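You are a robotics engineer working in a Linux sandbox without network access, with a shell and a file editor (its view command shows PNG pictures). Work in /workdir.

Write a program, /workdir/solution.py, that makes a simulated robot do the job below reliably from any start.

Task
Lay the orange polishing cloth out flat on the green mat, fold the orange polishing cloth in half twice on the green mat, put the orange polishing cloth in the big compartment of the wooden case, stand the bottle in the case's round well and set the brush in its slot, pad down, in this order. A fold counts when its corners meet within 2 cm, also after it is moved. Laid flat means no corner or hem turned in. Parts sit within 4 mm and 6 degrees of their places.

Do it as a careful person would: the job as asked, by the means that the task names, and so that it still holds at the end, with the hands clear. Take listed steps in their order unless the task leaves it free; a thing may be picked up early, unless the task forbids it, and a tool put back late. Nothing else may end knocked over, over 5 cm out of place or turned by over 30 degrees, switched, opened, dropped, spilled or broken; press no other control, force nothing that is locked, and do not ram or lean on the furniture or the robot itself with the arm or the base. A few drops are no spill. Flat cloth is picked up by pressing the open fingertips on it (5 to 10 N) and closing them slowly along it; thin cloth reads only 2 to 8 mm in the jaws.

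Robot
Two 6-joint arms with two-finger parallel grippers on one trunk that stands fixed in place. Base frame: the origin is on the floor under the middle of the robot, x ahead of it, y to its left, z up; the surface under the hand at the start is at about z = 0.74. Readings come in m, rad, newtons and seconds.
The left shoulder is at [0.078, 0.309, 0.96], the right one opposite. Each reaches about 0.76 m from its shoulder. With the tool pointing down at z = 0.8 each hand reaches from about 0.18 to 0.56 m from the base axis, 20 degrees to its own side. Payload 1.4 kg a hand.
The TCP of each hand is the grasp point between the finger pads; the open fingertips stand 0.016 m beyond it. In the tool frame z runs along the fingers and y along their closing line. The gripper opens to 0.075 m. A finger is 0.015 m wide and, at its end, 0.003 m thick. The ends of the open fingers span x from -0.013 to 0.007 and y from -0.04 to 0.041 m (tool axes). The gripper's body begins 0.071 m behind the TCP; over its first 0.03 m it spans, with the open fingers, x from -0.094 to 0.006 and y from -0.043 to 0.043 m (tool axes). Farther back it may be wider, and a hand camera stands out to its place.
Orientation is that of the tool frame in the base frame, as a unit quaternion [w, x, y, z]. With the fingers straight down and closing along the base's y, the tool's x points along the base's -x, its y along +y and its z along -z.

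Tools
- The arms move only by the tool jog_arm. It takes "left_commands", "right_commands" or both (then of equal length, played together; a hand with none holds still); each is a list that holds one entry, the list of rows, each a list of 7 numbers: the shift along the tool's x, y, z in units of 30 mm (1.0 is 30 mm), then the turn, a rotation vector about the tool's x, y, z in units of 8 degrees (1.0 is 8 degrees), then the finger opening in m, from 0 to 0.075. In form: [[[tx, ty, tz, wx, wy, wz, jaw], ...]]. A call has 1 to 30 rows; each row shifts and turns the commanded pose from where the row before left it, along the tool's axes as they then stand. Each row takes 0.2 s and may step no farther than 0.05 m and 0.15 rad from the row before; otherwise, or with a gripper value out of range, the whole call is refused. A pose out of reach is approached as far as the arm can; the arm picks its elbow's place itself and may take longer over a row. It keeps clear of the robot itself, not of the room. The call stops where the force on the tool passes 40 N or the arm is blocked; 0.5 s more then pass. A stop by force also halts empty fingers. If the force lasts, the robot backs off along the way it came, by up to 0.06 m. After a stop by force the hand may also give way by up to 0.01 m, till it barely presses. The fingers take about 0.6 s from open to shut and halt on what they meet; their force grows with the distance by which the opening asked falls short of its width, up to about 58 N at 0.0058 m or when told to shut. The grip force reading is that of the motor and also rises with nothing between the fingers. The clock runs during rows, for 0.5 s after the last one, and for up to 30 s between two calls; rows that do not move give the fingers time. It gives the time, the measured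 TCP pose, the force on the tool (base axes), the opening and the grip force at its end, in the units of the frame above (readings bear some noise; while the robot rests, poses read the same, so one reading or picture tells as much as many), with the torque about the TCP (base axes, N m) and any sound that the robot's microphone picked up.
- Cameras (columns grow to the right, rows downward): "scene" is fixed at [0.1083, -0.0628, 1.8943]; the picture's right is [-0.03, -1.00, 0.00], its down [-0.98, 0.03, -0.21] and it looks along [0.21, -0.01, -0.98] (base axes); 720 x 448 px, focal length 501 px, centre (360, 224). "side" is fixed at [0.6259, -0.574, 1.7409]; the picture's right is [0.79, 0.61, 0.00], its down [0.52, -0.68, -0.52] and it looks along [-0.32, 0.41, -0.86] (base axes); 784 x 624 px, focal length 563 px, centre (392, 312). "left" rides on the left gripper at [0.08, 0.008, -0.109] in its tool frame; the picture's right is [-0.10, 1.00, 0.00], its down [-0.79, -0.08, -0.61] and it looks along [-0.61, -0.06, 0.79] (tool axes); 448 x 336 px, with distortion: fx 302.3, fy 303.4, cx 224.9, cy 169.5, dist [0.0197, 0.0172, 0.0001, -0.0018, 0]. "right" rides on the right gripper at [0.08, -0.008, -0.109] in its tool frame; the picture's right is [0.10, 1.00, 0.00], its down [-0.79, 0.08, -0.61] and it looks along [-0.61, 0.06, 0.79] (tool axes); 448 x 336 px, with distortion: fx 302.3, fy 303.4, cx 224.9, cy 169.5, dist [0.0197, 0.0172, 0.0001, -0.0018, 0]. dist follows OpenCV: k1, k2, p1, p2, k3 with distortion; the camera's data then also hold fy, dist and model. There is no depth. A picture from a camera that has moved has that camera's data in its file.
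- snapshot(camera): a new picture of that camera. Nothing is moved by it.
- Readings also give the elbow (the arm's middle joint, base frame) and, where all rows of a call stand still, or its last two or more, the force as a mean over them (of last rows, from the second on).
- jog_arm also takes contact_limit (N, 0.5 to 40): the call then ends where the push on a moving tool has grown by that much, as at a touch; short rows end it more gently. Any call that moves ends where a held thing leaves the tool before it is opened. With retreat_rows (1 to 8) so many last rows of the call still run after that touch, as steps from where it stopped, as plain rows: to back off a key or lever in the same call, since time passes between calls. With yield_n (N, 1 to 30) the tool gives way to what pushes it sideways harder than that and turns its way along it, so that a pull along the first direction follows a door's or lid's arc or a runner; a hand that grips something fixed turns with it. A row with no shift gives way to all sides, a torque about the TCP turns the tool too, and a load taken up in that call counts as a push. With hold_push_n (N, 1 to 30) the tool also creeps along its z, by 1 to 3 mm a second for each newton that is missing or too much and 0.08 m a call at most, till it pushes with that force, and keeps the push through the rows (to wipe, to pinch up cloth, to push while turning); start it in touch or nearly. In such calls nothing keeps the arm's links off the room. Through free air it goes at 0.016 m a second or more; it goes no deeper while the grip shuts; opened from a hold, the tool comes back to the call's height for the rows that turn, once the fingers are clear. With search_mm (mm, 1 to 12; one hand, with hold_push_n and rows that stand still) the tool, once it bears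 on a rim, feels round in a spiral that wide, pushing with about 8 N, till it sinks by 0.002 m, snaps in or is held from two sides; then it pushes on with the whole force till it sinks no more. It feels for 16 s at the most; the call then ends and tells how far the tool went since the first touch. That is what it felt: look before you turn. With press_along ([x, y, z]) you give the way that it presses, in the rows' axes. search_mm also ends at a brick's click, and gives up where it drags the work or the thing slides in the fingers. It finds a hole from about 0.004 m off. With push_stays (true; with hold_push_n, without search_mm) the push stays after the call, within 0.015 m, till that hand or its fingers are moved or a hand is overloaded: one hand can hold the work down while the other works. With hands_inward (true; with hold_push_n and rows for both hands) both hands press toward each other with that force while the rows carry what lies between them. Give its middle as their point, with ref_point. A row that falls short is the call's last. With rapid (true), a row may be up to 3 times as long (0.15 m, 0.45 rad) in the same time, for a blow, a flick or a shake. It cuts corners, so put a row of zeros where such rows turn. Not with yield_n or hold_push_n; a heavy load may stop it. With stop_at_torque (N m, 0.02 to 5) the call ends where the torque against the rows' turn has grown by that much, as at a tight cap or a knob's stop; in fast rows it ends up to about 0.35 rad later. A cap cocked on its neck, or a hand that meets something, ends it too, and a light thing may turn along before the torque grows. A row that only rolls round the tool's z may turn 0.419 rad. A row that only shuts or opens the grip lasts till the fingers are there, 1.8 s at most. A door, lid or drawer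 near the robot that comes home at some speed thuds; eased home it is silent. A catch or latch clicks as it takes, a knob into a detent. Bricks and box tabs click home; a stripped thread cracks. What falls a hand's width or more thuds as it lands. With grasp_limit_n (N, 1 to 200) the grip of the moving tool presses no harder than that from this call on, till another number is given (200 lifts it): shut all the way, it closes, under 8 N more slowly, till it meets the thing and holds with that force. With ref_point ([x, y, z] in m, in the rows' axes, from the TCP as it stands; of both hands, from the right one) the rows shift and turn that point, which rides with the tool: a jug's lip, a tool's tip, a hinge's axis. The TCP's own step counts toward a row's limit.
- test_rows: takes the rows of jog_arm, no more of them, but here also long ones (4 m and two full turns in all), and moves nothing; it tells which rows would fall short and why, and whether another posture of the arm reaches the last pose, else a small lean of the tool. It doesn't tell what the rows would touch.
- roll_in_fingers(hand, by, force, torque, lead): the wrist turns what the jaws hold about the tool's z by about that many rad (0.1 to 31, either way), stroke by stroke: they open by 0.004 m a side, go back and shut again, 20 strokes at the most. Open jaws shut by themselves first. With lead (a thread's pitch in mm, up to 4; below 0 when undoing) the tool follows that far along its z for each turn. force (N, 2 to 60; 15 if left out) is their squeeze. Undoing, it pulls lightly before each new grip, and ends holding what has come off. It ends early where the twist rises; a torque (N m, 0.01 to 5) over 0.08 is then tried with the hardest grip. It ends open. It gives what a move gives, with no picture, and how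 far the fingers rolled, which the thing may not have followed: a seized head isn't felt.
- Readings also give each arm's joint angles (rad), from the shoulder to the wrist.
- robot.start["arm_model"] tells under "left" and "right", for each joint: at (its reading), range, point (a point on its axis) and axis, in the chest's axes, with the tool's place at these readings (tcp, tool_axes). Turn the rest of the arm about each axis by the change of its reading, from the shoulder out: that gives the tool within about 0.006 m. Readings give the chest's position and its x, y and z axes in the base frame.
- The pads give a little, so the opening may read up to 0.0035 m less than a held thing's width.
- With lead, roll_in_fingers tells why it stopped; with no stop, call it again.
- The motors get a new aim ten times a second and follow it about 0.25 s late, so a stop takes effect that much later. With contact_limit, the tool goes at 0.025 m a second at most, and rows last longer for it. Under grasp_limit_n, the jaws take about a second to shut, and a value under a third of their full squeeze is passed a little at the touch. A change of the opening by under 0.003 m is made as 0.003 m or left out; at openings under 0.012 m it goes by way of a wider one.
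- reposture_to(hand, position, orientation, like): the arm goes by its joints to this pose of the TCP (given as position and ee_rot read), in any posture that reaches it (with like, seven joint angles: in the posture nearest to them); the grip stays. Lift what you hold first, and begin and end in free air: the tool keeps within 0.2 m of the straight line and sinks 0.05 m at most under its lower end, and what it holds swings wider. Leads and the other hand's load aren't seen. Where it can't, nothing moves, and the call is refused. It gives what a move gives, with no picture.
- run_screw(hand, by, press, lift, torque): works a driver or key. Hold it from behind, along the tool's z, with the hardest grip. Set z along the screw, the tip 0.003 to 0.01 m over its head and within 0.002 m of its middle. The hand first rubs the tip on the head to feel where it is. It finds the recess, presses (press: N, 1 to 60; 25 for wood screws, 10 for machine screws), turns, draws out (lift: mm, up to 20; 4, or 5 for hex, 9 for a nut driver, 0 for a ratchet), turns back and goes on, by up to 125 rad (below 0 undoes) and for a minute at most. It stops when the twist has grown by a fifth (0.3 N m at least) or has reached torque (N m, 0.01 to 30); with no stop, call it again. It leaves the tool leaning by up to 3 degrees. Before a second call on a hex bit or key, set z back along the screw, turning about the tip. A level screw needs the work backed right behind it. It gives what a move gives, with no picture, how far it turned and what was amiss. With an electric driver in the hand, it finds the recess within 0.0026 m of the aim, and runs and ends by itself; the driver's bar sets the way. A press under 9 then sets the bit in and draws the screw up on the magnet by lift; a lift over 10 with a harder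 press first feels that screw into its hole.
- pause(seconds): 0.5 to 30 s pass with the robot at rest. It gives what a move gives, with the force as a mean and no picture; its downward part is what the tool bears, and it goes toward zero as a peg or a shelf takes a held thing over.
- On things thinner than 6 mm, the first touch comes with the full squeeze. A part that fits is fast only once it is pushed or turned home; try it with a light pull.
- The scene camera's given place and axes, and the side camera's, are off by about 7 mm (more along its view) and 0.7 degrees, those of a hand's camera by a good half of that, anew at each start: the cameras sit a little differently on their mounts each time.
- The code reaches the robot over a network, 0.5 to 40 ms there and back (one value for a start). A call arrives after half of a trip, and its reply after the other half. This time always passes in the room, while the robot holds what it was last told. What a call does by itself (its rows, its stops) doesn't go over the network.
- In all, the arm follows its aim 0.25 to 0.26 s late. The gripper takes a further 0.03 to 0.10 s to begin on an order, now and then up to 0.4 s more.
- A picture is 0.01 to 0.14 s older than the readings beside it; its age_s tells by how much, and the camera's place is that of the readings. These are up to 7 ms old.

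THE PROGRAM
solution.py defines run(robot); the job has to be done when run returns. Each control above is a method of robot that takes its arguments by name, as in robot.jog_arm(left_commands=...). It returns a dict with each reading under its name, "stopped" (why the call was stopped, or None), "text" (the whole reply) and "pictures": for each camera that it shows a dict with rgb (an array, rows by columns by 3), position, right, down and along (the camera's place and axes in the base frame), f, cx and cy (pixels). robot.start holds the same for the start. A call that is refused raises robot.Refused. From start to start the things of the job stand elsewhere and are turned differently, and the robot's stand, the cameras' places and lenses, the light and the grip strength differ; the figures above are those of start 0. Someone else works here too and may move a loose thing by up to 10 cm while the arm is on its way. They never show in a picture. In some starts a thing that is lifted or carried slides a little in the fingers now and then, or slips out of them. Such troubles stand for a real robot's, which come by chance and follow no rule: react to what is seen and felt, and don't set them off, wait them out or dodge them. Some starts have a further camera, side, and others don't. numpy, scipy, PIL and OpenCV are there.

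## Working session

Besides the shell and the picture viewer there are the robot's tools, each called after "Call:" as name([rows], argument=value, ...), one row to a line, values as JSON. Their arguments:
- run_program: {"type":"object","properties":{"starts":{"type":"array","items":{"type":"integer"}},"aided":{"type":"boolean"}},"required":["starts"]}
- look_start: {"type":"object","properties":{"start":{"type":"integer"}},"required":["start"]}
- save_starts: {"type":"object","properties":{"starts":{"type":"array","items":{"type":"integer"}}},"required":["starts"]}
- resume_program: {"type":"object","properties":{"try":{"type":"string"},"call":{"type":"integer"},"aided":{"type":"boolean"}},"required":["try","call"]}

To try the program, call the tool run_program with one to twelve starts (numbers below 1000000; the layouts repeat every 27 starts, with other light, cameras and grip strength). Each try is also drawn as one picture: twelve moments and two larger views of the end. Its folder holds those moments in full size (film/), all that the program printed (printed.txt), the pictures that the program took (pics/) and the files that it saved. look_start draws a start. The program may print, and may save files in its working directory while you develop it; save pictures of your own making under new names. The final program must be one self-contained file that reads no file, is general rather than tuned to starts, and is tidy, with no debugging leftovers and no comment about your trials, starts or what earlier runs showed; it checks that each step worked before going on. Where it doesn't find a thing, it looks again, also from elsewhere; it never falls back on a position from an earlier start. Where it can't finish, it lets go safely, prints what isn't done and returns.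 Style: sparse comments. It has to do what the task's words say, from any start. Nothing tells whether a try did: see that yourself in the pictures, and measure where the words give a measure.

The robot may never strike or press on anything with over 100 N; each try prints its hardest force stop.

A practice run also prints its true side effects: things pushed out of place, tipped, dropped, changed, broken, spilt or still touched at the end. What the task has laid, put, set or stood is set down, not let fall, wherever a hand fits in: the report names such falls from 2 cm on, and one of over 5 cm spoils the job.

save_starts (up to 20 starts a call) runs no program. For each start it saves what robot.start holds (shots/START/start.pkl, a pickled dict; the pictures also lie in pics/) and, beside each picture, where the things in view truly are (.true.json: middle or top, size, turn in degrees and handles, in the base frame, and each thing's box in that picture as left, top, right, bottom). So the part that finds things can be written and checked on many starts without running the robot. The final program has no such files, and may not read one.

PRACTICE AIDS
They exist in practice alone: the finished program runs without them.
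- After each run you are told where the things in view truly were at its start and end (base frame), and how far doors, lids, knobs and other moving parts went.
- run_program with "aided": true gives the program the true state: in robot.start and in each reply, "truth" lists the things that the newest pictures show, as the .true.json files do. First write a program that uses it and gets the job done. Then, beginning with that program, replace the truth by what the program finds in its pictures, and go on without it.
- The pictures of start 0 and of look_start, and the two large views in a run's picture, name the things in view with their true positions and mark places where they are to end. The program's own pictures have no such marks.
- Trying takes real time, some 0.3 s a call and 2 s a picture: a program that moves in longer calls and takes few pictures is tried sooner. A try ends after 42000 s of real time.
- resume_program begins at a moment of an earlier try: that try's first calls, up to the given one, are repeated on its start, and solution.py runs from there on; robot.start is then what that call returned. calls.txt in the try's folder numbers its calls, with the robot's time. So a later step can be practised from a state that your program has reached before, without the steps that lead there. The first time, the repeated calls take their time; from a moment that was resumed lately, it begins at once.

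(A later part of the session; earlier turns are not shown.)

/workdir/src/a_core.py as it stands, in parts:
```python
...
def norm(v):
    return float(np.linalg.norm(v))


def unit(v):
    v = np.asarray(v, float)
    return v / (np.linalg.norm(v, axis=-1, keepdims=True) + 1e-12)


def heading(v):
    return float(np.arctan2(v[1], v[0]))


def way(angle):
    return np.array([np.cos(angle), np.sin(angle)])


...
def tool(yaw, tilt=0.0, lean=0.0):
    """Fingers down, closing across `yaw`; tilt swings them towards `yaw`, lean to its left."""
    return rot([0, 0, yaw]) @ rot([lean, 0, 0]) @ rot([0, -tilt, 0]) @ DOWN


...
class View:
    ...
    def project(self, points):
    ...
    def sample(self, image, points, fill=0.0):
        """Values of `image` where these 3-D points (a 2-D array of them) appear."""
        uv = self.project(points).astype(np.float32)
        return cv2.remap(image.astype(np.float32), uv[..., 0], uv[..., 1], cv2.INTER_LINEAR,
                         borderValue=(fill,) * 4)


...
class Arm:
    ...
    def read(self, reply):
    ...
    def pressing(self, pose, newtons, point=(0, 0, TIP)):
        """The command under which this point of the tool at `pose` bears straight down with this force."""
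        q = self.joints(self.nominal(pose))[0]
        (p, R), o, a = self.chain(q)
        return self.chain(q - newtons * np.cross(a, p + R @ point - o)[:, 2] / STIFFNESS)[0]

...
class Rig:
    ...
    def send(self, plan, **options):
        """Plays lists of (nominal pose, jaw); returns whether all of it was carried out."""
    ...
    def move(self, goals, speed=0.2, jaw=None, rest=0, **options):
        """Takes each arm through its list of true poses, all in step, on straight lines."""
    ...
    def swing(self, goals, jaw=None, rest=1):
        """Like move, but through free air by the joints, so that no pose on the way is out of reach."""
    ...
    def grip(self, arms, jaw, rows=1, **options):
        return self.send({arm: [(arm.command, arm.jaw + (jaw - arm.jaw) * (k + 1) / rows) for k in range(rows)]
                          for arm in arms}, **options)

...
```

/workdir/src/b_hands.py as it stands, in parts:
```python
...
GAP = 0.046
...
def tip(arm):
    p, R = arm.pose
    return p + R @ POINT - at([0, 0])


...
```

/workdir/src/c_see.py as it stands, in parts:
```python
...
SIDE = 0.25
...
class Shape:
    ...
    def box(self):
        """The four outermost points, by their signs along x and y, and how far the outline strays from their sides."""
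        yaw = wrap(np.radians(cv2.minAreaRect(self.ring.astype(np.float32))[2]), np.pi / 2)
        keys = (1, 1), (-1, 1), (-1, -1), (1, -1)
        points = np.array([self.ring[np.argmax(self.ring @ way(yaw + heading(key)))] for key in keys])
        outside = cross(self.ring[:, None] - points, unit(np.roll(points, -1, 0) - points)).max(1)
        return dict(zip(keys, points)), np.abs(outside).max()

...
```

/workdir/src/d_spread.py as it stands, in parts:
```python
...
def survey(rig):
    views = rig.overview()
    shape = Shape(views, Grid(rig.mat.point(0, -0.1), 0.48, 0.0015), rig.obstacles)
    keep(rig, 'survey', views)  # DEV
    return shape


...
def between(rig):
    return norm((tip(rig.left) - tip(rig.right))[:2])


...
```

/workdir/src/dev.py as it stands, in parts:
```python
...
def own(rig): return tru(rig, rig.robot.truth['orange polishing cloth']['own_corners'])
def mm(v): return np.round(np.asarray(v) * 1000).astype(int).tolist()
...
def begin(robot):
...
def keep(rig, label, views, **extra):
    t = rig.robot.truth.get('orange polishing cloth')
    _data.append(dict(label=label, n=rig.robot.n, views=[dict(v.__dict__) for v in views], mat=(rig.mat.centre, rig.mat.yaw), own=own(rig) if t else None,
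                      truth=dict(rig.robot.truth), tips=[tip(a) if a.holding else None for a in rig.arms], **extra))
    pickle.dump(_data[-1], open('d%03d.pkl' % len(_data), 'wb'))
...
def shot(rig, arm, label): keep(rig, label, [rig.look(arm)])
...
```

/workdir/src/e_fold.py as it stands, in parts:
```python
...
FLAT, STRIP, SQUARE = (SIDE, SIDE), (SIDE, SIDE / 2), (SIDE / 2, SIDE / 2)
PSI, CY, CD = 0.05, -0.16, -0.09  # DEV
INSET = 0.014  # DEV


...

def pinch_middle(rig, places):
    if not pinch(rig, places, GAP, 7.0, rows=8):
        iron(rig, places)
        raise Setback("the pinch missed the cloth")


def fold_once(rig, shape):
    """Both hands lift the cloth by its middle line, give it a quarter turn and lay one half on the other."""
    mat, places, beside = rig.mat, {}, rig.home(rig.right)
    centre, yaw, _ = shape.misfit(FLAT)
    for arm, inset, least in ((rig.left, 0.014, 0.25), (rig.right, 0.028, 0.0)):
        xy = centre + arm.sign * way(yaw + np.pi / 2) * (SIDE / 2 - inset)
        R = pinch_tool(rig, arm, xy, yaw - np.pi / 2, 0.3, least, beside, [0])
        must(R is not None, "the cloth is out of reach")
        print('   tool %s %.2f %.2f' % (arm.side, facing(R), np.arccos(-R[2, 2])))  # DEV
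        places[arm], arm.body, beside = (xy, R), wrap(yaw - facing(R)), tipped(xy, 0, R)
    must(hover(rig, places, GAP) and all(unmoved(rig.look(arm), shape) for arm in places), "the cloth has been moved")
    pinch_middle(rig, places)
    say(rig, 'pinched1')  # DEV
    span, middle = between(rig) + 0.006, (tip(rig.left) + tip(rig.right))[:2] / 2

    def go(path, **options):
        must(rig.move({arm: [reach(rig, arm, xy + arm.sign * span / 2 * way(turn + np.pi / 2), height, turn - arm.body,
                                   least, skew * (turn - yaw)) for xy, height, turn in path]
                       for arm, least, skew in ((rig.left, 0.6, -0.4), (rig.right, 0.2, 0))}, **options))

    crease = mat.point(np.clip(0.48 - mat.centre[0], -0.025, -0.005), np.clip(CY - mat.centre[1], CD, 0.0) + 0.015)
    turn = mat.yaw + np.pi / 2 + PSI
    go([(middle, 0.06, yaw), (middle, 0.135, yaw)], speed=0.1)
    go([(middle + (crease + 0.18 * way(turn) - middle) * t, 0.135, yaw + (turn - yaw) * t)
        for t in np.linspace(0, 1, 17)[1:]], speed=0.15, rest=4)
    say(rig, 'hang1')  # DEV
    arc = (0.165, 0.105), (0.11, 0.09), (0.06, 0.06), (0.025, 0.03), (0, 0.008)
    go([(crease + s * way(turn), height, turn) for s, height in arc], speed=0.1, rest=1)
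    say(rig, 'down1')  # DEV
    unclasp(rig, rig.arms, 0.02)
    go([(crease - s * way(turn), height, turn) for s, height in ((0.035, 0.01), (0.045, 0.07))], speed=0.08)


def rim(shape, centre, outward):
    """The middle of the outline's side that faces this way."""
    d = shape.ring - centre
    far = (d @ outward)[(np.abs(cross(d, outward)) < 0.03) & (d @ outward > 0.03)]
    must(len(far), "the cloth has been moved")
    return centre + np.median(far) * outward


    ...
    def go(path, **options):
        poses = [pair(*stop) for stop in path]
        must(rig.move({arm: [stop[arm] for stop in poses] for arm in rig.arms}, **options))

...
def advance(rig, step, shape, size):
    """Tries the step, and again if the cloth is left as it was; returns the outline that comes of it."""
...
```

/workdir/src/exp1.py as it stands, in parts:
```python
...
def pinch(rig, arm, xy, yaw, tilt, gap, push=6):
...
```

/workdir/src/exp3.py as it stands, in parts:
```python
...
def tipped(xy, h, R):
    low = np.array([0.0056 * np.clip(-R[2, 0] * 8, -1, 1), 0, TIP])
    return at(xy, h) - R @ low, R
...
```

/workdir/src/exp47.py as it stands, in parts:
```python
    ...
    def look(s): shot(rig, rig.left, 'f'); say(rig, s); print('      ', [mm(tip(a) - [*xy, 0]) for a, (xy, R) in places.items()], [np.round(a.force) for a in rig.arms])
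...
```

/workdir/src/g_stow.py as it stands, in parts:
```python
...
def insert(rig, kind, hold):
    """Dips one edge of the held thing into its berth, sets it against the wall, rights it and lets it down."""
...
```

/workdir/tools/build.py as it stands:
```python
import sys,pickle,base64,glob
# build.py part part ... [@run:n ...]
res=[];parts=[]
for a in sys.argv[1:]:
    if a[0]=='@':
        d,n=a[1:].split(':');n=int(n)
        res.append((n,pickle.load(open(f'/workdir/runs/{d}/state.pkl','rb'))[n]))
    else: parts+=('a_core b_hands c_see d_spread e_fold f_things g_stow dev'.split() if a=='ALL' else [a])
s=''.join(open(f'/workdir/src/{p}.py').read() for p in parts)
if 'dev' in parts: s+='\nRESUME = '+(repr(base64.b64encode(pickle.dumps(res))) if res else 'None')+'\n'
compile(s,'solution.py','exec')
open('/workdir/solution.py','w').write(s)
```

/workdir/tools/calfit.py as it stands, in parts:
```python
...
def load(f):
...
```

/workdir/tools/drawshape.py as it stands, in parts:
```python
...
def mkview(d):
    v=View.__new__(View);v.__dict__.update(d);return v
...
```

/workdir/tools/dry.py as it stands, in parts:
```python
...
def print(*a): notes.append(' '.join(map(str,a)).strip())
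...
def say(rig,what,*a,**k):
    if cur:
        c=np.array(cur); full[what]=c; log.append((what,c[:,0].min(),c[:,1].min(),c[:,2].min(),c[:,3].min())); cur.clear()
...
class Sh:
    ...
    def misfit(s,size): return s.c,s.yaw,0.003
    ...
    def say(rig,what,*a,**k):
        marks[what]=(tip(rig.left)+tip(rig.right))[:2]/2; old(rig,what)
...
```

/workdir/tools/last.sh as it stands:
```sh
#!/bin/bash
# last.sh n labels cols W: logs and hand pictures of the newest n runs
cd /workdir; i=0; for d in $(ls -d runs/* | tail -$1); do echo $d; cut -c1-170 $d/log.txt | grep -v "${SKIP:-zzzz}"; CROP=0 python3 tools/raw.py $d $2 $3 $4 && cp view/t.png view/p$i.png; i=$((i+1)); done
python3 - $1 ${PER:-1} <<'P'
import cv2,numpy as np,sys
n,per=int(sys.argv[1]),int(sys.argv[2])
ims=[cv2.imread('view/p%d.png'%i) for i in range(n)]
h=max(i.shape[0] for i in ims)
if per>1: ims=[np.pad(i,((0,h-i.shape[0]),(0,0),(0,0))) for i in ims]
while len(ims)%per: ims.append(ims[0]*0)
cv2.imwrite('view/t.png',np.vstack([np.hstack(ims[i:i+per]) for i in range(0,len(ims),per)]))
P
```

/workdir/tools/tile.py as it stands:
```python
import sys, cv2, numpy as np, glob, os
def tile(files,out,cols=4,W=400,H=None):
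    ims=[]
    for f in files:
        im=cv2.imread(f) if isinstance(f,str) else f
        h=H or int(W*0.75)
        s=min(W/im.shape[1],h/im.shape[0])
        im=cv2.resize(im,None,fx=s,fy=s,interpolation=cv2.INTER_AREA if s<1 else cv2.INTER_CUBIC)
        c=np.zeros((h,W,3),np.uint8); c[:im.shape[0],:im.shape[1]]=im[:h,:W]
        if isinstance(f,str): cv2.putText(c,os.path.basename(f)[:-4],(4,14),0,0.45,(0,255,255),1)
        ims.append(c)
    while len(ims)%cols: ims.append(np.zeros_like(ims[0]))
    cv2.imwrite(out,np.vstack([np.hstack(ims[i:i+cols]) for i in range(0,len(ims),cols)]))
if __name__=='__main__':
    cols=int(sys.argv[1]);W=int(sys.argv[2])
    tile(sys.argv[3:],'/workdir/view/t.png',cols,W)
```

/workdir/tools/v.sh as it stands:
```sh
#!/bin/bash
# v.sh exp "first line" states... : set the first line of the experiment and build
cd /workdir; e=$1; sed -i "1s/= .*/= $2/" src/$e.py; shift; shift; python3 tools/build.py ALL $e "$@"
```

View /workdir/view/t.png

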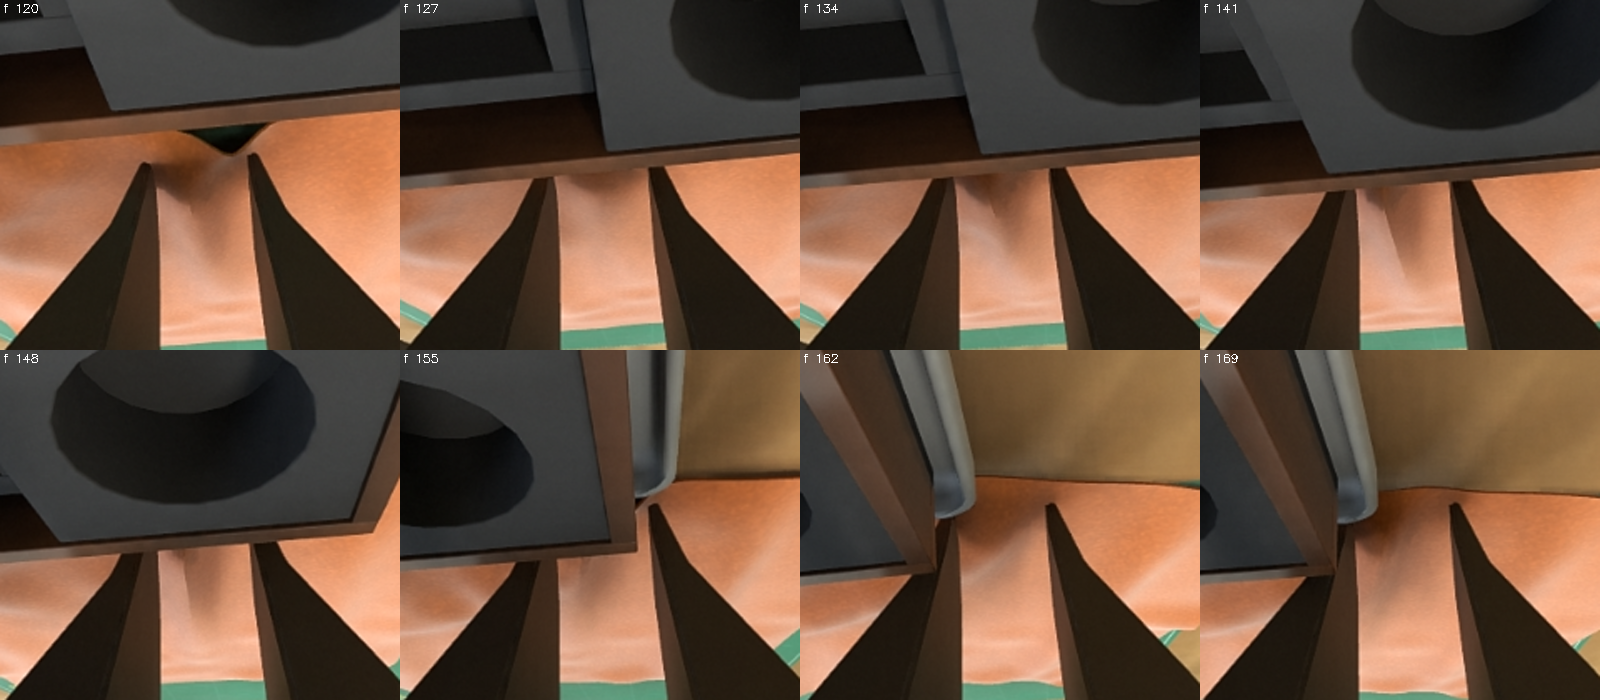

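```bash
cd /workdir; python3 - <<'E'
s=open('src/e_fold.py').read()
s=s.replace("""    centre, yaw, _ = shape.misfit(FLAT)
    for arm, inset, least in ((rig.left, 0.014, 0.25), (rig.right, 0.028, 0.0)):
        xy = centre + arm.sign * way(yaw + np.pi / 2) * (SIDE / 2 - inset)
""","""    corners = shape.box()[0]
    hems = {side: (corners[1, side] + corners[-1, side]) / 2 for side in (1, -1)}
    centre, across = (hems[1] + hems[-1]) / 2, unit(hems[1] - hems[-1])
    yaw = heading(across) - np.pi / 2
    for arm, inset, least in ((rig.left, IL, TL), (rig.right, 0.028, 0.0)):
        xy = rim(shape, centre, arm.sign * across) - arm.sign * inset * across
""")
s=s.replace("INSET = 0.014","INSET = 0.014\nIL, TL, G1 = 0.012, 0.0, 0.046")
s=s.replace("def pinch_middle(rig, places):\n    if not pinch(rig, places, GAP, 7.0, rows=8):","def pinch_middle(rig, places, gap=GAP):\n    if not pinch(rig, places, gap, 7.0, rows=8):")
s=s.replace("    pinch_middle(rig, places)\n    say(rig, 'pinched1')","    pinch_middle(rig, places, G1)\n    shot(rig, rig.left, 'g'); shot(rig, rig.right, 'g'); say(rig, 'pinched1')")
s=s.replace("    say(rig, 'hang1')","    shot(rig, 'side' if 'side' in rig.fixed else 'scene', 'g'); say(rig, 'hang1')")
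s=s.replace("    say(rig, 'down1')","    shot(rig, rig.left, 'g'); say(rig, 'down1')")
open('src/e_fold.py','w').write(s)
E
cat > src/exp49.py <<'E'
IL, TL, G1 = 0.012, 0.0, 0.046
def main(robot):
    global LIMIT
    LIMIT = 3000
    rig = begin(robot)
    shape = advance(rig, fold_once, survey(rig), FLAT)
    c = own(rig); print('   PAIRS', mm(np.sort(np.linalg.norm(c[:, None] - c, axis=2), axis=1)[:, 1]))
    shot(rig, 'side', 'g')
E
python3 tools/dry.py 2>&1 | tail -14 | cut -c1-150; python3 tools/build.py ALL exp49 $(cat tools/flat.txt)
```

```text
Traceback (most recent call last):
  File "/workdir/tools/dry.py", line 57, in <module>
    try: chain_all(m)
         ~~~~~~~~~^^^
  File "/workdir/tools/dry.py", line 43, in chain_all
    fold_once(rig,Sh(rig.mat.point(-0.008,lane(rig)),0,FLAT)); back_off(rig,rig.arms); rig.park(); say(rig,'free1')
    ~~~~~~~~~^^^^^^^^^^^^^^^^^^^^^^^^^^^^^^^^^^^^^^^^^^^^^^^^
  File "<string>", line 1181, in fold_once
AttributeError: 'Sh' object has no attribute 'box'
```

Call:
resume_program(try="038_start0", call=97, aided=true)

```text
start 0: the program ran to its end; ended at 187 s after 24 calls; force stops 0; side effects: none; picture: runs/077_start0/film.png
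truly, at the start (base frame, m): orange polishing cloth middle [0.447, -0.444, 0.756], its own corners [[0.411, -0.342, 0.741], [0.452, -0.416, 0.741], [0.53, -0.51, 0.741], [0.487, -0.414, 0.741]], 26% lying open; green mat top [0.475, -0.155, 0.74], turned -90.0 degrees; big compartment of the wooden case top [0.435, 0.198, 0.75], turned -90.0 degrees; cleaner bottle middle [0.5, 0.435, 0.789], turned -43.0 degrees; record brush middle [0.399, 0.332, 0.76], turned -81.0 degrees; cleaning job tray middle [0.435, 0.21, 0.747], turned -90.0 degrees; wooden case middle [0.435, 0.168, 0.758], turned -90.0 degrees
truly, at the end (base frame, m): orange polishing cloth middle [0.476, -0.093, 0.742], its own corners [[0.343, -0.048, 0.741], [0.596, -0.025, 0.741], [0.598, -0.024, 0.749], [0.351, -0.044, 0.747]], 51% lying open; green mat top [0.475, -0.155, 0.74], turned -90.0 degrees; big compartment of the wooden case top [0.435, 0.198, 0.75], turned -90.0 degrees; cleaner bottle middle [0.5, 0.435, 0.789], turned -43.0 degrees; record brush middle [0.399, 0.332, 0.76], turned -81.0 degrees; cleaning job tray middle [0.435, 0.21, 0.747], turned -90.0 degrees; wooden case middle [0.435, 0.168, 0.758], turned -90.0 degrees; channel one fader middle [0.434, -0.797, 0.789], slid to 0.0 (shut 0.0, open 0.07)
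truly, parts that move: channel one fader slides from 0 (shut) to 70 (open) mm: 0 at the start, 0 to 0 on the way, 0 at the end
```

Call:
resume_program(try="038_start11", call=135, aided=true)

```text
start 11: the program ran to its end; ended at 258 s after 24 calls; force stops 0; side effects: none; picture: runs/078_start11/film.png
truly, at the start (base frame, m): orange polishing cloth middle [0.415, -0.523, 0.706], its own corners [[0.407, -0.431, 0.752], [0.432, -0.469, 0.741], [0.438, -0.526, 0.598], [0.376, -0.551, 0.62]], 15% lying open; green mat top [0.475, -0.105, 0.74], turned -90.0 degrees; big compartment of the wooden case top [0.435, 0.248, 0.75], turned -90.0 degrees; cleaner bottle middle [0.444, 0.488, 0.789], turned -121.0 degrees; record brush middle [0.399, 0.382, 0.76], turned -81.0 degrees; cleaning job tray middle [0.435, 0.26, 0.747], turned -90.0 degrees; wooden case middle [0.435, 0.218, 0.758], turned -90.0 degrees
truly, at the end (base frame, m): orange polishing cloth middle [0.467, -0.098, 0.743], its own corners [[0.594, -0.033, 0.75], [0.341, -0.044, 0.741], [0.331, -0.058, 0.742], [0.583, -0.029, 0.743]], 49% lying open; green mat top [0.475, -0.105, 0.74], turned -90.0 degrees; big compartment of the wooden case top [0.435, 0.248, 0.75], turned -90.0 degrees; cleaner bottle middle [0.444, 0.488, 0.789], turned -121.0 degrees; record brush middle [0.399, 0.382, 0.76], turned -81.0 degrees; cleaning job tray middle [0.435, 0.26, 0.747], turned -90.0 degrees; wooden case middle [0.435, 0.218, 0.758], turned -90.0 degrees; channel one fader middle [0.434, -0.747, 0.789], slid to 0.0 (shut 0.0, open 0.07); channel two fader middle [0.431, -0.778, 0.789], slid to 0.008 (shut 0.0, open 0.07)
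truly, parts that move: channel one fader slides from 0 (shut) to 70 (open) mm: 0 at the start, 0 to 0 on the way, 0 at the end; channel two fader slides from 0 (shut) to 70 (open) mm: 8 at the start, 8 to 8 on the way, 8 at the end
```

```bash
cd /workdir; SKIP='unmoved\|left the tool\|case' tools/last.sh 2 g 5 320
```

```text
runs/077_start0
   tool left -1.55 0.20
   tool right -1.55 0.00
   offs [[[2,0,12],[3,2,10]],[[1,2,0],[2,-1,1]],[[1,2,0],[-1,0,1]]] [[-11, 152], [-7, -60]]
[108 164s] pinched1 open 0.86 top 26 [[-120,167,6],[-118,-87,1],[100,-86,12],[94,161,4]] w [19, 19]
[111 172s] hang1 open 0.11 top 157 [[-132,175,28],[116,177,31],[121,201,35],[-125,204,33]] w [19, 19]
[113 176s] down1 open 0.45 top 31 [[-133,106,1],[121,130,1],[122,131,9],[-125,110,6]] w [19, 19]
[120 186s] fold_once [74, 6, 72] open 0.51 top 15 [[-132,107,1],[121,130,1],[123,131,9],[-124,111,7]] w [258, 247]
   extents [259, 129] yaw -0.05
   PAIRS [11, 8, 8, 11]
runs/078_start11
   tool left -1.57 0.05
   tool right -1.57 0.15
   offs [[[-2,-2,13],[3,-4,9]],[[-3,-2,1],[3,-5,1]],[[-1,-2,1],[2,-4,1]]] [[-5, 147], [-4, -67]]
[146 232s] pinched1 open 0.77 top 28 [[98,-92,8],[99,162,1],[-82,171,2],[-112,-76,1]] w [19, 19]
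[149 240s] hang1 open 0.15 top 158 [[114,161,47],[-130,162,42],[-141,142,39],[103,148,33]] w [19, 19]
[151 244s] down1 open 0.46 top 31 [[122,70,10],[-133,58,1],[-145,44,1],[110,77,3]] w [19, 19]
   ! 155 left hand out of reach, approached as far as the arm can: row 1 (row 1: the arm would meet the other arm; short by 0.003 m and 0.0 rad)
[158 258s] fold_once [68, 6, 68] open 0.49 top 17 [[119,72,10],[-134,61,1],[-144,47,2],[108,76,3]] w [234, 234]
   extents [260, 128] yaw 0.14
   PAIRS [14, 17, 17, 14]
```

View /workdir/view/t.png

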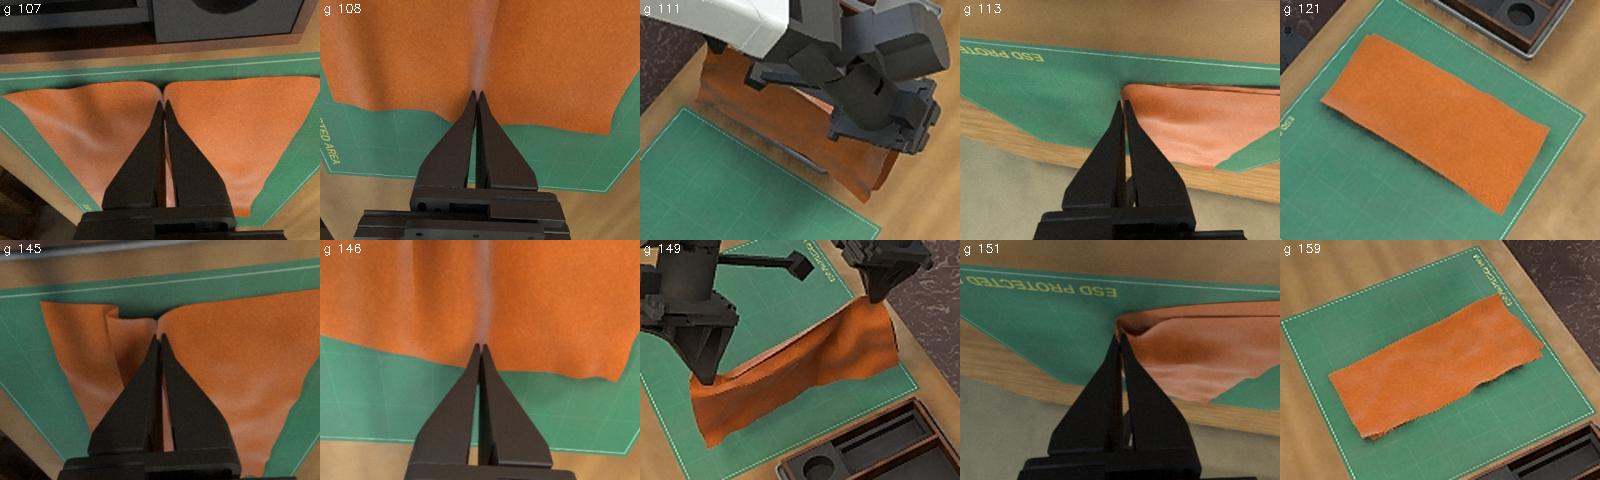

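```bash
cd /workdir; tools/v.sh exp49 "0.012, 0.0, 0.058" $(cat tools/flat.txt)
```

```text
(no output)
```

Call:
resume_program(try="038_start11", call=135, aided=true)

```text
start 11: the program ran to its end; ended at 253 s after 24 calls; force stops 0; side effects: none; picture: runs/079_start11/film.png
truly, at the start (base frame, m): orange polishing cloth middle [0.415, -0.523, 0.706], its own corners [[0.407, -0.431, 0.752], [0.432, -0.469, 0.741], [0.438, -0.526, 0.598], [0.376, -0.551, 0.62]], 15% lying open; green mat top [0.475, -0.105, 0.74], turned -90.0 degrees; big compartment of the wooden case top [0.435, 0.248, 0.75], turned -90.0 degrees; cleaner bottle middle [0.444, 0.488, 0.789], turned -121.0 degrees; record brush middle [0.399, 0.382, 0.76], turned -81.0 degrees; cleaning job tray middle [0.435, 0.26, 0.747], turned -90.0 degrees; wooden case middle [0.435, 0.218, 0.758], turned -90.0 degrees
truly, at the end (base frame, m): orange polishing cloth middle [0.478, -0.111, 0.745], its own corners [[0.619, -0.064, 0.75], [0.367, -0.027, 0.741], [0.336, -0.087, 0.742], [0.587, -0.058, 0.741]], 52% lying open; green mat top [0.475, -0.105, 0.74], turned -90.0 degrees; big compartment of the wooden case top [0.435, 0.248, 0.75], turned -90.0 degrees; cleaner bottle middle [0.444, 0.488, 0.789], turned -121.0 degrees; record brush middle [0.399, 0.382, 0.76], turned -81.0 degrees; cleaning job tray middle [0.435, 0.26, 0.747], turned -90.0 degrees; wooden case middle [0.435, 0.218, 0.758], turned -90.0 degrees; channel one fader middle [0.434, -0.747, 0.789], slid to 0.0 (shut 0.0, open 0.07); channel two fader middle [0.431, -0.778, 0.789], slid to 0.008 (shut 0.0, open 0.07)
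truly, parts that move: channel one fader slides from 0 (shut) to 70 (open) mm: 0 at the start, 0 to 0 on the way, 0 at the end; channel two fader slides from 0 (shut) to 70 (open) mm: 8 at the start, 8 to 8 on the way, 8 at the end
```

```bash
cd /workdir; tools/v.sh exp49 "0.012, 0.0, 0.036" $(cat tools/flat.txt)
```

```text
(no output)
```

Call:
resume_program(try="038_start11", call=135, aided=true)

```text
start 11: the program ran to its end; ended at 259 s after 24 calls; force stops 0; side effects: none; picture: runs/080_start11/film.png
truly, at the start (base frame, m): orange polishing cloth middle [0.415, -0.523, 0.706], its own corners [[0.407, -0.431, 0.752], [0.432, -0.469, 0.741], [0.438, -0.526, 0.598], [0.376, -0.551, 0.62]], 15% lying open; green mat top [0.475, -0.105, 0.74], turned -90.0 degrees; big compartment of the wooden case top [0.435, 0.248, 0.75], turned -90.0 degrees; cleaner bottle middle [0.444, 0.488, 0.789], turned -121.0 degrees; record brush middle [0.399, 0.382, 0.76], turned -81.0 degrees; cleaning job tray middle [0.435, 0.26, 0.747], turned -90.0 degrees; wooden case middle [0.435, 0.218, 0.758], turned -90.0 degrees
truly, at the end (base frame, m): orange polishing cloth middle [0.477, -0.106, 0.743], its own corners [[0.616, -0.054, 0.749], [0.363, -0.025, 0.741], [0.339, -0.073, 0.743], [0.591, -0.052, 0.742]], 55% lying open; green mat top [0.475, -0.105, 0.74], turned -90.0 degrees; big compartment of the wooden case top [0.435, 0.248, 0.75], turned -90.0 degrees; cleaner bottle middle [0.444, 0.488, 0.789], turned -121.0 degrees; record brush middle [0.399, 0.382, 0.76], turned -81.0 degrees; cleaning job tray middle [0.435, 0.26, 0.747], turned -90.0 degrees; wooden case middle [0.435, 0.218, 0.758], turned -90.0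 degrees; channel one fader middle [0.434, -0.747, 0.789], slid to 0.0 (shut 0.0, open 0.07); channel two fader middle [0.431, -0.778, 0.789], slid to 0.008 (shut 0.0, open 0.07)
truly, parts that move: channel one fader slides from 0 (shut) to 70 (open) mm: 0 at the start, 0 to 0 on the way, 0 at the end; channel two fader slides from 0 (shut) to 70 (open) mm: 8 at the start, 8 to 8 on the way, 8 at the end
```

```bash
cd /workdir; tools/v.sh exp49 "0.024, 0.0, 0.046" $(cat tools/flat.txt)
```

```text
(no output)
```

Call:
resume_program(try="038_start11", call=135, aided=true)

```text
start 11: the program ran to its end; ended at 254 s after 24 calls; force stops 0; side effects: none; picture: runs/081_start11/film.png
truly, at the start (base frame, m): orange polishing cloth middle [0.415, -0.523, 0.706], its own corners [[0.407, -0.431, 0.752], [0.432, -0.469, 0.741], [0.438, -0.526, 0.598], [0.376, -0.551, 0.62]], 15% lying open; green mat top [0.475, -0.105, 0.74], turned -90.0 degrees; big compartment of the wooden case top [0.435, 0.248, 0.75], turned -90.0 degrees; cleaner bottle middle [0.444, 0.488, 0.789], turned -121.0 degrees; record brush middle [0.399, 0.382, 0.76], turned -81.0 degrees; cleaning job tray middle [0.435, 0.26, 0.747], turned -90.0 degrees; wooden case middle [0.435, 0.218, 0.758], turned -90.0 degrees
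truly, at the end (base frame, m): orange polishing cloth middle [0.468, -0.101, 0.743], its own corners [[0.595, -0.034, 0.751], [0.345, -0.038, 0.741], [0.328, -0.076, 0.744], [0.578, -0.029, 0.742]], 52% lying open; green mat top [0.475, -0.105, 0.74], turned -90.0 degrees; big compartment of the wooden case top [0.435, 0.248, 0.75], turned -90.0 degrees; cleaner bottle middle [0.444, 0.488, 0.789], turned -121.0 degrees; record brush middle [0.399, 0.382, 0.76], turned -81.0 degrees; cleaning job tray middle [0.435, 0.26, 0.747], turned -90.0 degrees; wooden case middle [0.435, 0.218, 0.758], turned -90.0 degrees; channel one fader middle [0.434, -0.747, 0.789], slid to 0.0 (shut 0.0, open 0.07); channel two fader middle [0.431, -0.778, 0.789], slid to 0.008 (shut 0.0, open 0.07)
truly, parts that move: channel one fader slides from 0 (shut) to 70 (open) mm: 0 at the start, 0 to 0 on the way, 0 at the end; channel two fader slides from 0 (shut) to 70 (open) mm: 8 at the start, 8 to 8 on the way, 8 at the end
```

```bash
cd /workdir; SKIP='unmoved\|left the tool\|case\|tool\|hang\|down\|extents' tools/last.sh 3 g 5 300
```

```text
runs/079_start11
   offs [[[-2,-2,13],[3,-4,10]],[[-3,-2,1],[3,-5,1]],[[-1,-3,1],[2,-4,2]]] [[-5, 147], [-4, -67]]
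[146 232s] pinched1 open 0.80 top 26 [[96,-97,6],[104,159,1],[-105,164,1],[-112,-83,1]] w [19, 19]
   ! 155 left hand out of reach, approached as far as the arm can: row 1 (row 1: the arm would meet the other arm; short by 0.003 m and 0.0 rad)
[158 253s] fold_once [91, 17, 76] open 0.52 top 30 [[144,41,10],[-108,78,1],[-139,18,2],[112,47,1]] w [256, 256]
   PAIRS [34, 68, 68, 34]
runs/080_start11
   offs [[[-2,-2,13],[3,-4,9]],[[-3,-2,1],[3,-5,2]],[[-1,-4,1],[2,-3,2]]] [[-5, 147], [-4, -67]]
[146 237s] pinched1 open 0.80 top 22 [[88,-101,6],[116,153,1],[-85,177,1],[-116,-72,1]] w [19, 19]
   ! 155 left hand out of reach, approached as far as the arm can: row 2 (row 2: the arm would meet the other arm; short by 0.014 m and 0.0 rad)
[158 259s] fold_once [80, 14, 75] open 0.55 top 19 [[141,51,9],[-112,80,1],[-136,32,3],[116,53,2]] w [256, 256]
   PAIRS [26, 54, 54, 26]
runs/081_start11
   offs [[[-2,-1,13],[3,-4,9]],[[-2,-1,1],[2,-5,2]],[[-2,-1,1],[3,-4,2]]] [[-5, 135], [-4, -67]]
[146 231s] pinched1 open 0.78 top 24 [[100,-93,8],[99,161,1],[-94,168,1],[-112,-78,1]] w [19, 19]
[158 253s] fold_once [68, 10, 72] open 0.52 top 19 [[120,71,11],[-130,67,1],[-147,29,4],[103,76,2]] w [246, 256]
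   PAIRS [20, 42, 42, 20]
```

View /workdir/view/t.png

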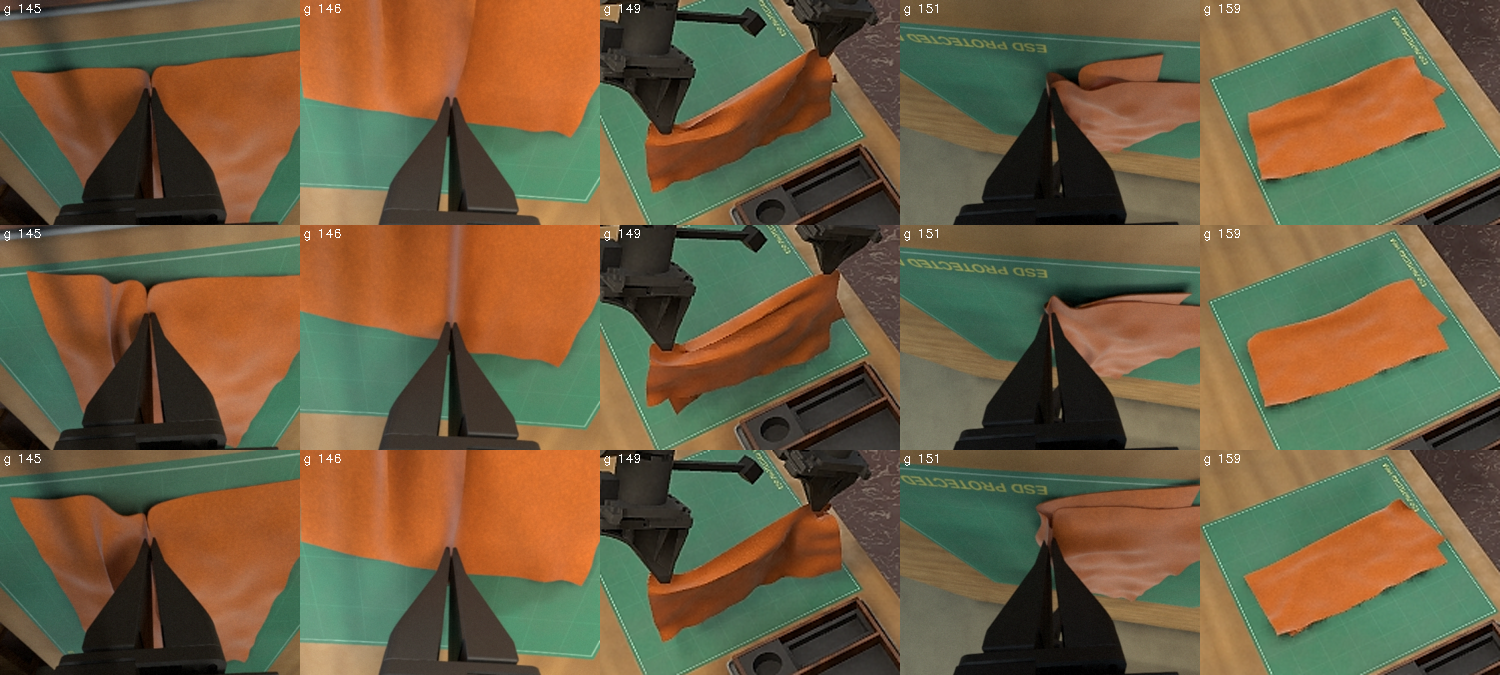

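```bash
cd /workdir; grep -h "hang1\|down1\|tool" runs/07[789]*/log.txt runs/08[01]*/log.txt | cut -c1-130; python3 - <<'E'
import pickle,glob,cv2,numpy as np,sys
sys.path.insert(0,'tools')
from drawshape import mkview
out=[]
for d in ('078_start11','079_start11','081_start11'):
    rs=[pickle.load(open(f,'rb')) for f in sorted(glob.glob('runs/%s/d0*.pkl'%d))]
    rs=[r for r in rs if r['label']=='g']
    r=rs[2]; u=mkview(r['views'][0]).project(np.array(r['truth']['orange polishing cloth']['centre'])[None])[0].astype(int)
    a=cv2.resize(r['views'][0]['rgb'][u[1]-70:u[1]+60,u[0]-85:u[0]+85],None,fx=3,fy=3,interpolation=cv2.INTER_CUBIC)
    b=cv2.resize(rs[3]['views'][0]['rgb'][50:230,150:405],None,fx=2,fy=2,interpolation=cv2.INTER_CUBIC)
    out.append(np.vstack([a,b])[...,::-1])
cv2.imwrite('view/t.png',np.hstack(out))
E
```

```text
   tool left -1.55 0.20
   tool right -1.55 0.00
[111 172s] hang1 open 0.11 top 157 [[-132,175,28],[116,177,31],[121,201,35],[-125,204,33]] w [19, 19]
[113 176s] down1 open 0.45 top 31 [[-133,106,1],[121,130,1],[122,131,9],[-125,110,6]] w [19, 19]
   tool left -1.57 0.05
   tool right -1.57 0.15
[149 240s] hang1 open 0.15 top 158 [[114,161,47],[-130,162,42],[-141,142,39],[103,148,33]] w [19, 19]
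[151 244s] down1 open 0.46 top 31 [[122,70,10],[-133,58,1],[-145,44,1],[110,77,3]] w [19, 19]
   tool left -1.57 0.05
   tool right -1.57 0.15
[149 239s] hang1 open 0.17 top 159 [[130,153,50],[-120,136,18],[-143,119,55],[102,137,35]] w [19, 19]
[151 243s] down1 open 0.47 top 33 [[141,51,11],[-113,76,1],[-141,15,2],[108,57,1]] w [19, 19]
   tool left -1.57 0.05
   tool right -1.57 0.15
[149 245s] hang1 open 0.17 top 152 [[138,159,72],[-104,143,1],[-139,132,36],[110,154,25]] w [19, 19]
[151 248s] down1 open 0.48 top 24 [[140,52,10],[-114,81,1],[-137,30,5],[116,55,2]] w [19, 19]
   tool left -1.57 0.10
   tool right -1.57 0.20
[149 239s] hang1 open 0.16 top 160 [[114,156,49],[-129,159,35],[-147,117,42],[105,143,36]] w [19, 19]
[151 242s] down1 open 0.45 top 35 [[117,70,9],[-135,62,1],[-150,24,3],[103,76,2]] w [19, 19]
```

View /workdir/view/t.png

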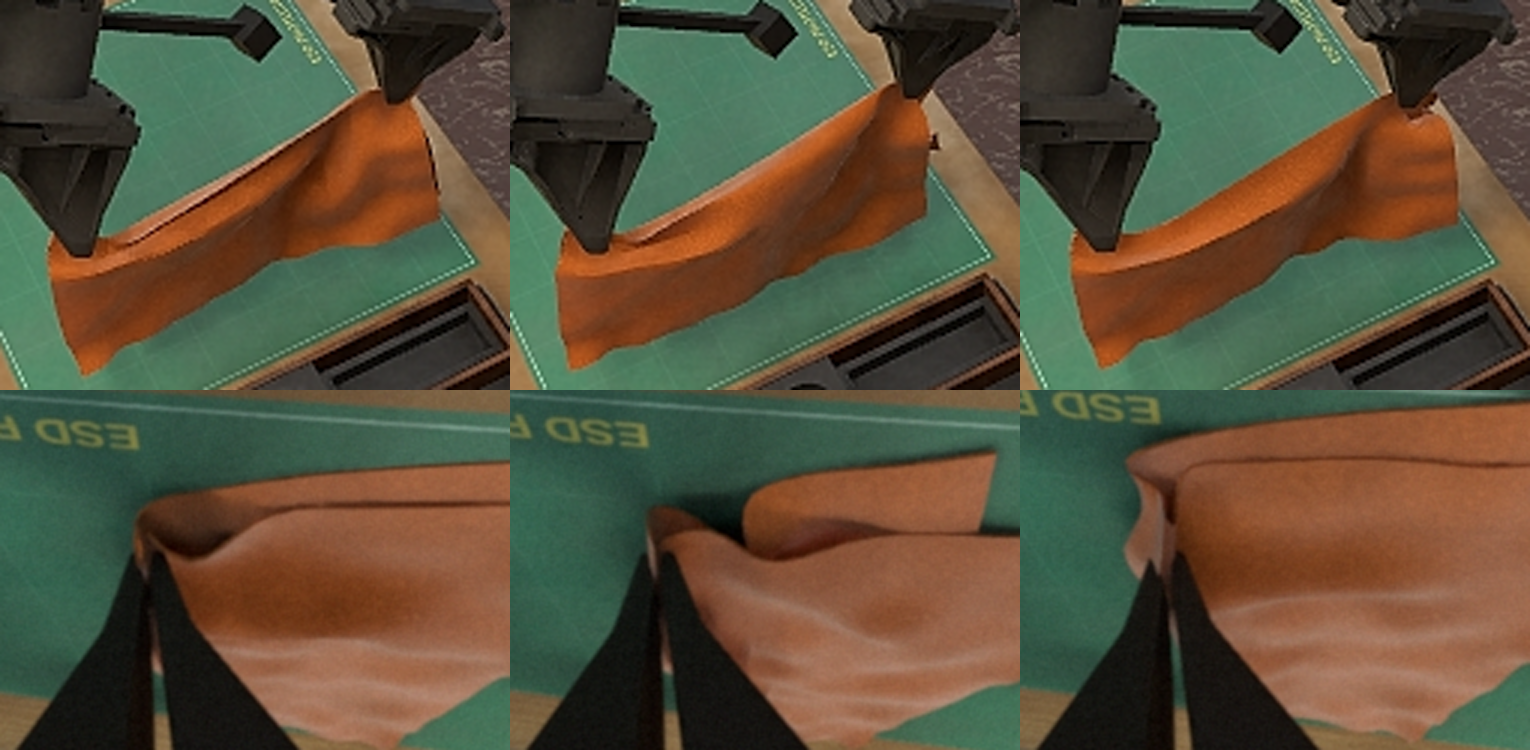

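```bash
cd /workdir; cat > src/exp48.py <<'E'
G = 0.044
def main(robot):
    global LIMIT
    LIMIT = 3000
    rig = begin(robot)
    shape = survey(rig); say(rig, 'flat')
    L = rig.right; R = tool(np.pi / 2, 0.45)
    for k, off in enumerate(np.arange(-0.044, 0.045, 0.008)):
        c = own(rig); c = c[np.argsort(c[:, 1])[:2]]; mid = c.mean(0)[:2]
        xy = mid + [off, 0.01]
        if k == 0: rig.swing({L: tipped(xy, 0.04, R)}, jaw=G)
        rig.move({L: [tipped(xy, h, R) for h in (0.025, 0.008)]}, speed=0.12, jaw=G)
        rig.send({L: [(L.pressing(tipped(xy, 0, R), f), G) for f in np.linspace(0, 6, 4)]})
        t0 = tip(L)
        rig.grip([L], G - 0.012, 2)
        v = rig.look(L); keep(rig, 'f', [v], tip=tip(L), mid=mid + (tip(L) - t0)[:2])
        print(mm(off), mm(t0[:2] - mid), mm(tip(L) - t0), mm(mid))
        rig.grip([L], G, 2)
        rig.move({L: tipped(xy, 0.025, R)}, speed=0.1)
        rig.look(L)
E
python3 tools/build.py ALL exp48 $(cat tools/flat.txt)
```

```text
(no output)
```

Call:
resume_program(try="036_start8", call=144, aided=true)

```text
start 8: the program ran to its end; ended at 346 s after 87 calls; force stops 0; side effects: none; picture: runs/082_start8/film.png
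truly, at the start (base frame, m): orange polishing cloth middle [0.462, -0.385, 0.754], its own corners [[0.44, -0.281, 0.741], [0.469, -0.356, 0.741], [0.56, -0.476, 0.741], [0.374, -0.395, 0.741]], 35% lying open; green mat top [0.425, -0.055, 0.74], turned -90.0 degrees; big compartment of the wooden case top [0.385, 0.298, 0.75], turned -90.0 degrees; cleaner bottle middle [0.453, 0.543, 0.789], turned -13.0 degrees; record brush middle [0.349, 0.432, 0.76], turned -81.0 degrees; cleaning job tray middle [0.385, 0.31, 0.747], turned -90.0 degrees; wooden case middle [0.385, 0.268, 0.758], turned -90.0 degrees
truly, at the end (base frame, m): orange polishing cloth middle [0.417, -0.04, 0.742], its own corners [[0.297, 0.093, 0.743], [0.549, 0.077, 0.741], [0.527, -0.174, 0.741], [0.287, -0.158, 0.741]], 98% lying open; green mat top [0.425, -0.055, 0.74], turned -90.0 degrees; big compartment of the wooden case top [0.385, 0.298, 0.75], turned -90.0 degrees; cleaner bottle middle [0.453, 0.543, 0.789], turned -13.0 degrees; record brush middle [0.349, 0.432, 0.76], turned -81.0 degrees; cleaning job tray middle [0.385, 0.31, 0.747], turned -90.0 degrees; wooden case middle [0.385, 0.268, 0.758], turned -90.0 degrees
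truly, parts that move: channel one fader slides from 0 (shut) to 70 (open) mm: 0 at the start, 0 to 0 on the way, 0 at the end; channel two fader slides from 0 (shut) to 70 (open) mm: 8 at the start, 8 to 8 on the way, 8 at the end; channel three fader slides from 0 (shut) to 70 (open) mm: 4 at the start, 4 to 4 on the way, 4 at the end; channel four fader slides from 0 (shut) to 70 (open) mm: 0 at the start, 0 to 0 on the way, 0 at the end; channel five fader slides from 0 (shut) to 70 (open) mm: 8 at the start, 8 to 8 on the way, 8 at the end; channel six fader slides from 0 (shut) to 70 (open) mm: 4 at the start, 4 to 4 on the way, 4 at the end
```

```bash
cd /workdir; d=$(ls -d runs/* | tail -1); echo $d; cut -c1-150 $d/log.txt; python3 - $d <<'E'
import pickle,glob,cv2,numpy as np,sys
sys.path.insert(0,'tools')
from drawshape import mkview
out=[]
for f in sorted(glob.glob(sys.argv[1]+'/d0*.pkl')):
    r=pickle.load(open(f,'rb'))
    if r['label']!='f': continue
    v=mkview(r['views'][0]); Z,X=np.mgrid[0.018:-0.004:-0.0002,-0.075:0.075:0.0002]
    im=v.sample(v.rgb,np.dstack([X+r['mid'][0],X*0+r['mid'][1],Z+0.74]))[...,::-1].astype(np.uint8).copy()
    for x in range(-70,71,10): cv2.line(im,(375+5*x,95),(375+5*x,110),(255,255,255),2 if x==0 else 1)
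    out.append(im)
cv2.imwrite('view/t.png',np.hstack([np.vstack(out[:6]),np.vstack(out[6:])]))
E
```

```text
runs/082_start8
[146 233s] flat open 0.99 top 7 [[-131,159,3],[122,157,1],[120,-95,1],[-133,-92,1]] w [0, 0]
-44 [-43, 9] [0, 0, 0] [419, -147]
-36 [-37, 8] [1, 0, 0] [417, -148]
-28 [-28, 9] [0, 0, 0] [416, -149]
-20 [-20, 8] [0, 1, 0] [414, -149]
-12 [-11, 9] [1, 0, 0] [413, -150]
-4 [-5, 10] [1, 0, 0] [413, -151]
4 [2, 10] [1, 0, 0] [414, -152]
12 [13, 10] [1, 0, 0] [413, -154]
20 [20, 10] [1, 0, 0] [411, -157]
28 [28, 11] [0, -1, 0] [411, -158]
36 [34, 10] [1, 0, 0] [409, -161]
44 [44, 9] [0, 0, 0] [408, -162]
```

View /workdir/view/t.png

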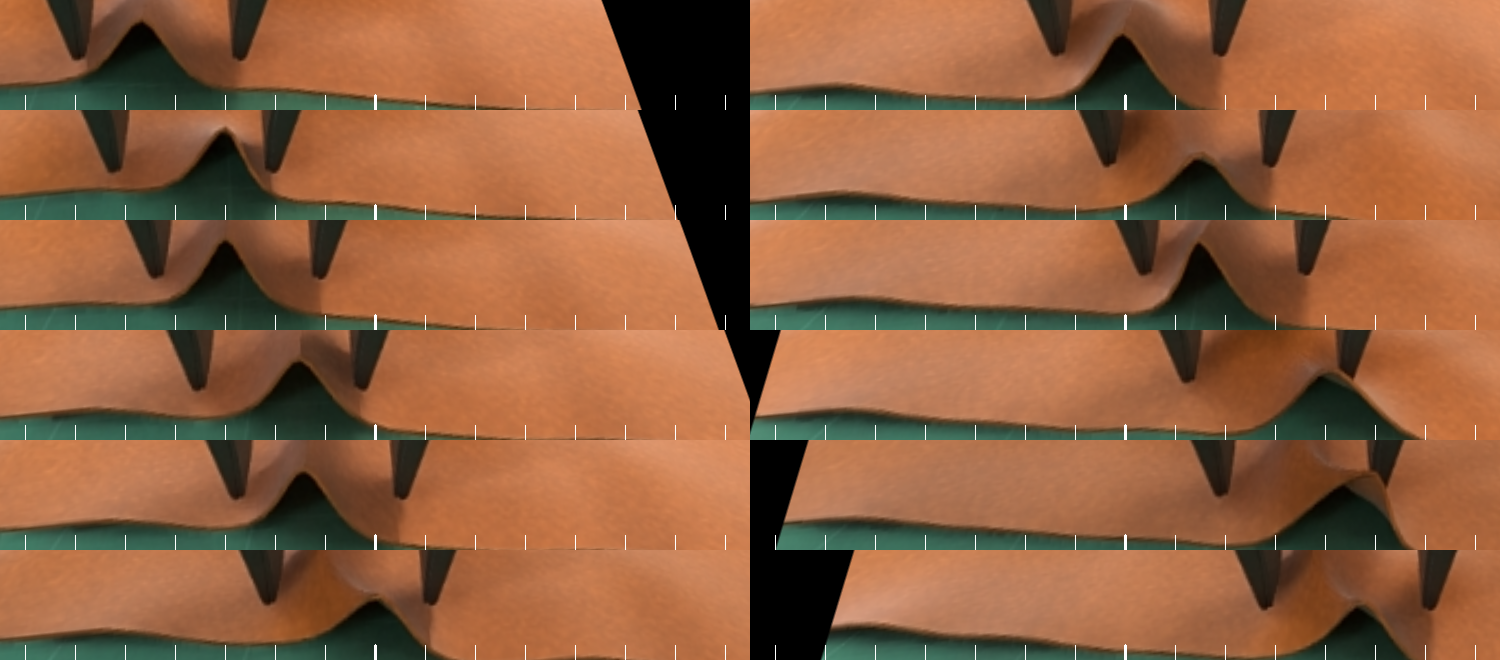

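```bash
cd /workdir; python3 - <<'E'
s=open('src/e_fold.py').read()
a=s.index("def fold_once"); b=s.index("def rim")
f=s[a:b]
i=f.index("    go([(middle, 0.06"); j=f.index("    arc =")
f=f[:i]+'''    def look(s): shot(rig, rig.left, 'h'); shot(rig, 'side', 'h'); say(rig, s); print('     span', mm(between(rig)), mm(span), [np.round(a.force) for a in rig.arms])
    look('p')
    for h in (0.05, 0.1, 0.135): go([(middle, h, yaw)], speed=0.1); look('up')
    for t in (0.3, 0.6, 1):
        go([(middle + (crease + 0.18 * way(turn) - middle) * t, 0.135, yaw + (turn - yaw) * t) for t in np.linspace(t - 0.3, t, 6)[1:]], speed=0.15); look('turn')
'''
open('src/exp50.py','w').write('IL, TL, G1 = 0.012, 0.0, 0.058\n'+f+'''
def main(robot):
    global LIMIT
    LIMIT = 3000
    rig = begin(robot)
    shape = survey(rig); say(rig, 'flat')
    fold_once(rig, shape)
''')
E
python3 tools/build.py ALL exp50 $(cat tools/flat.txt)
```

```text
(no output)
```

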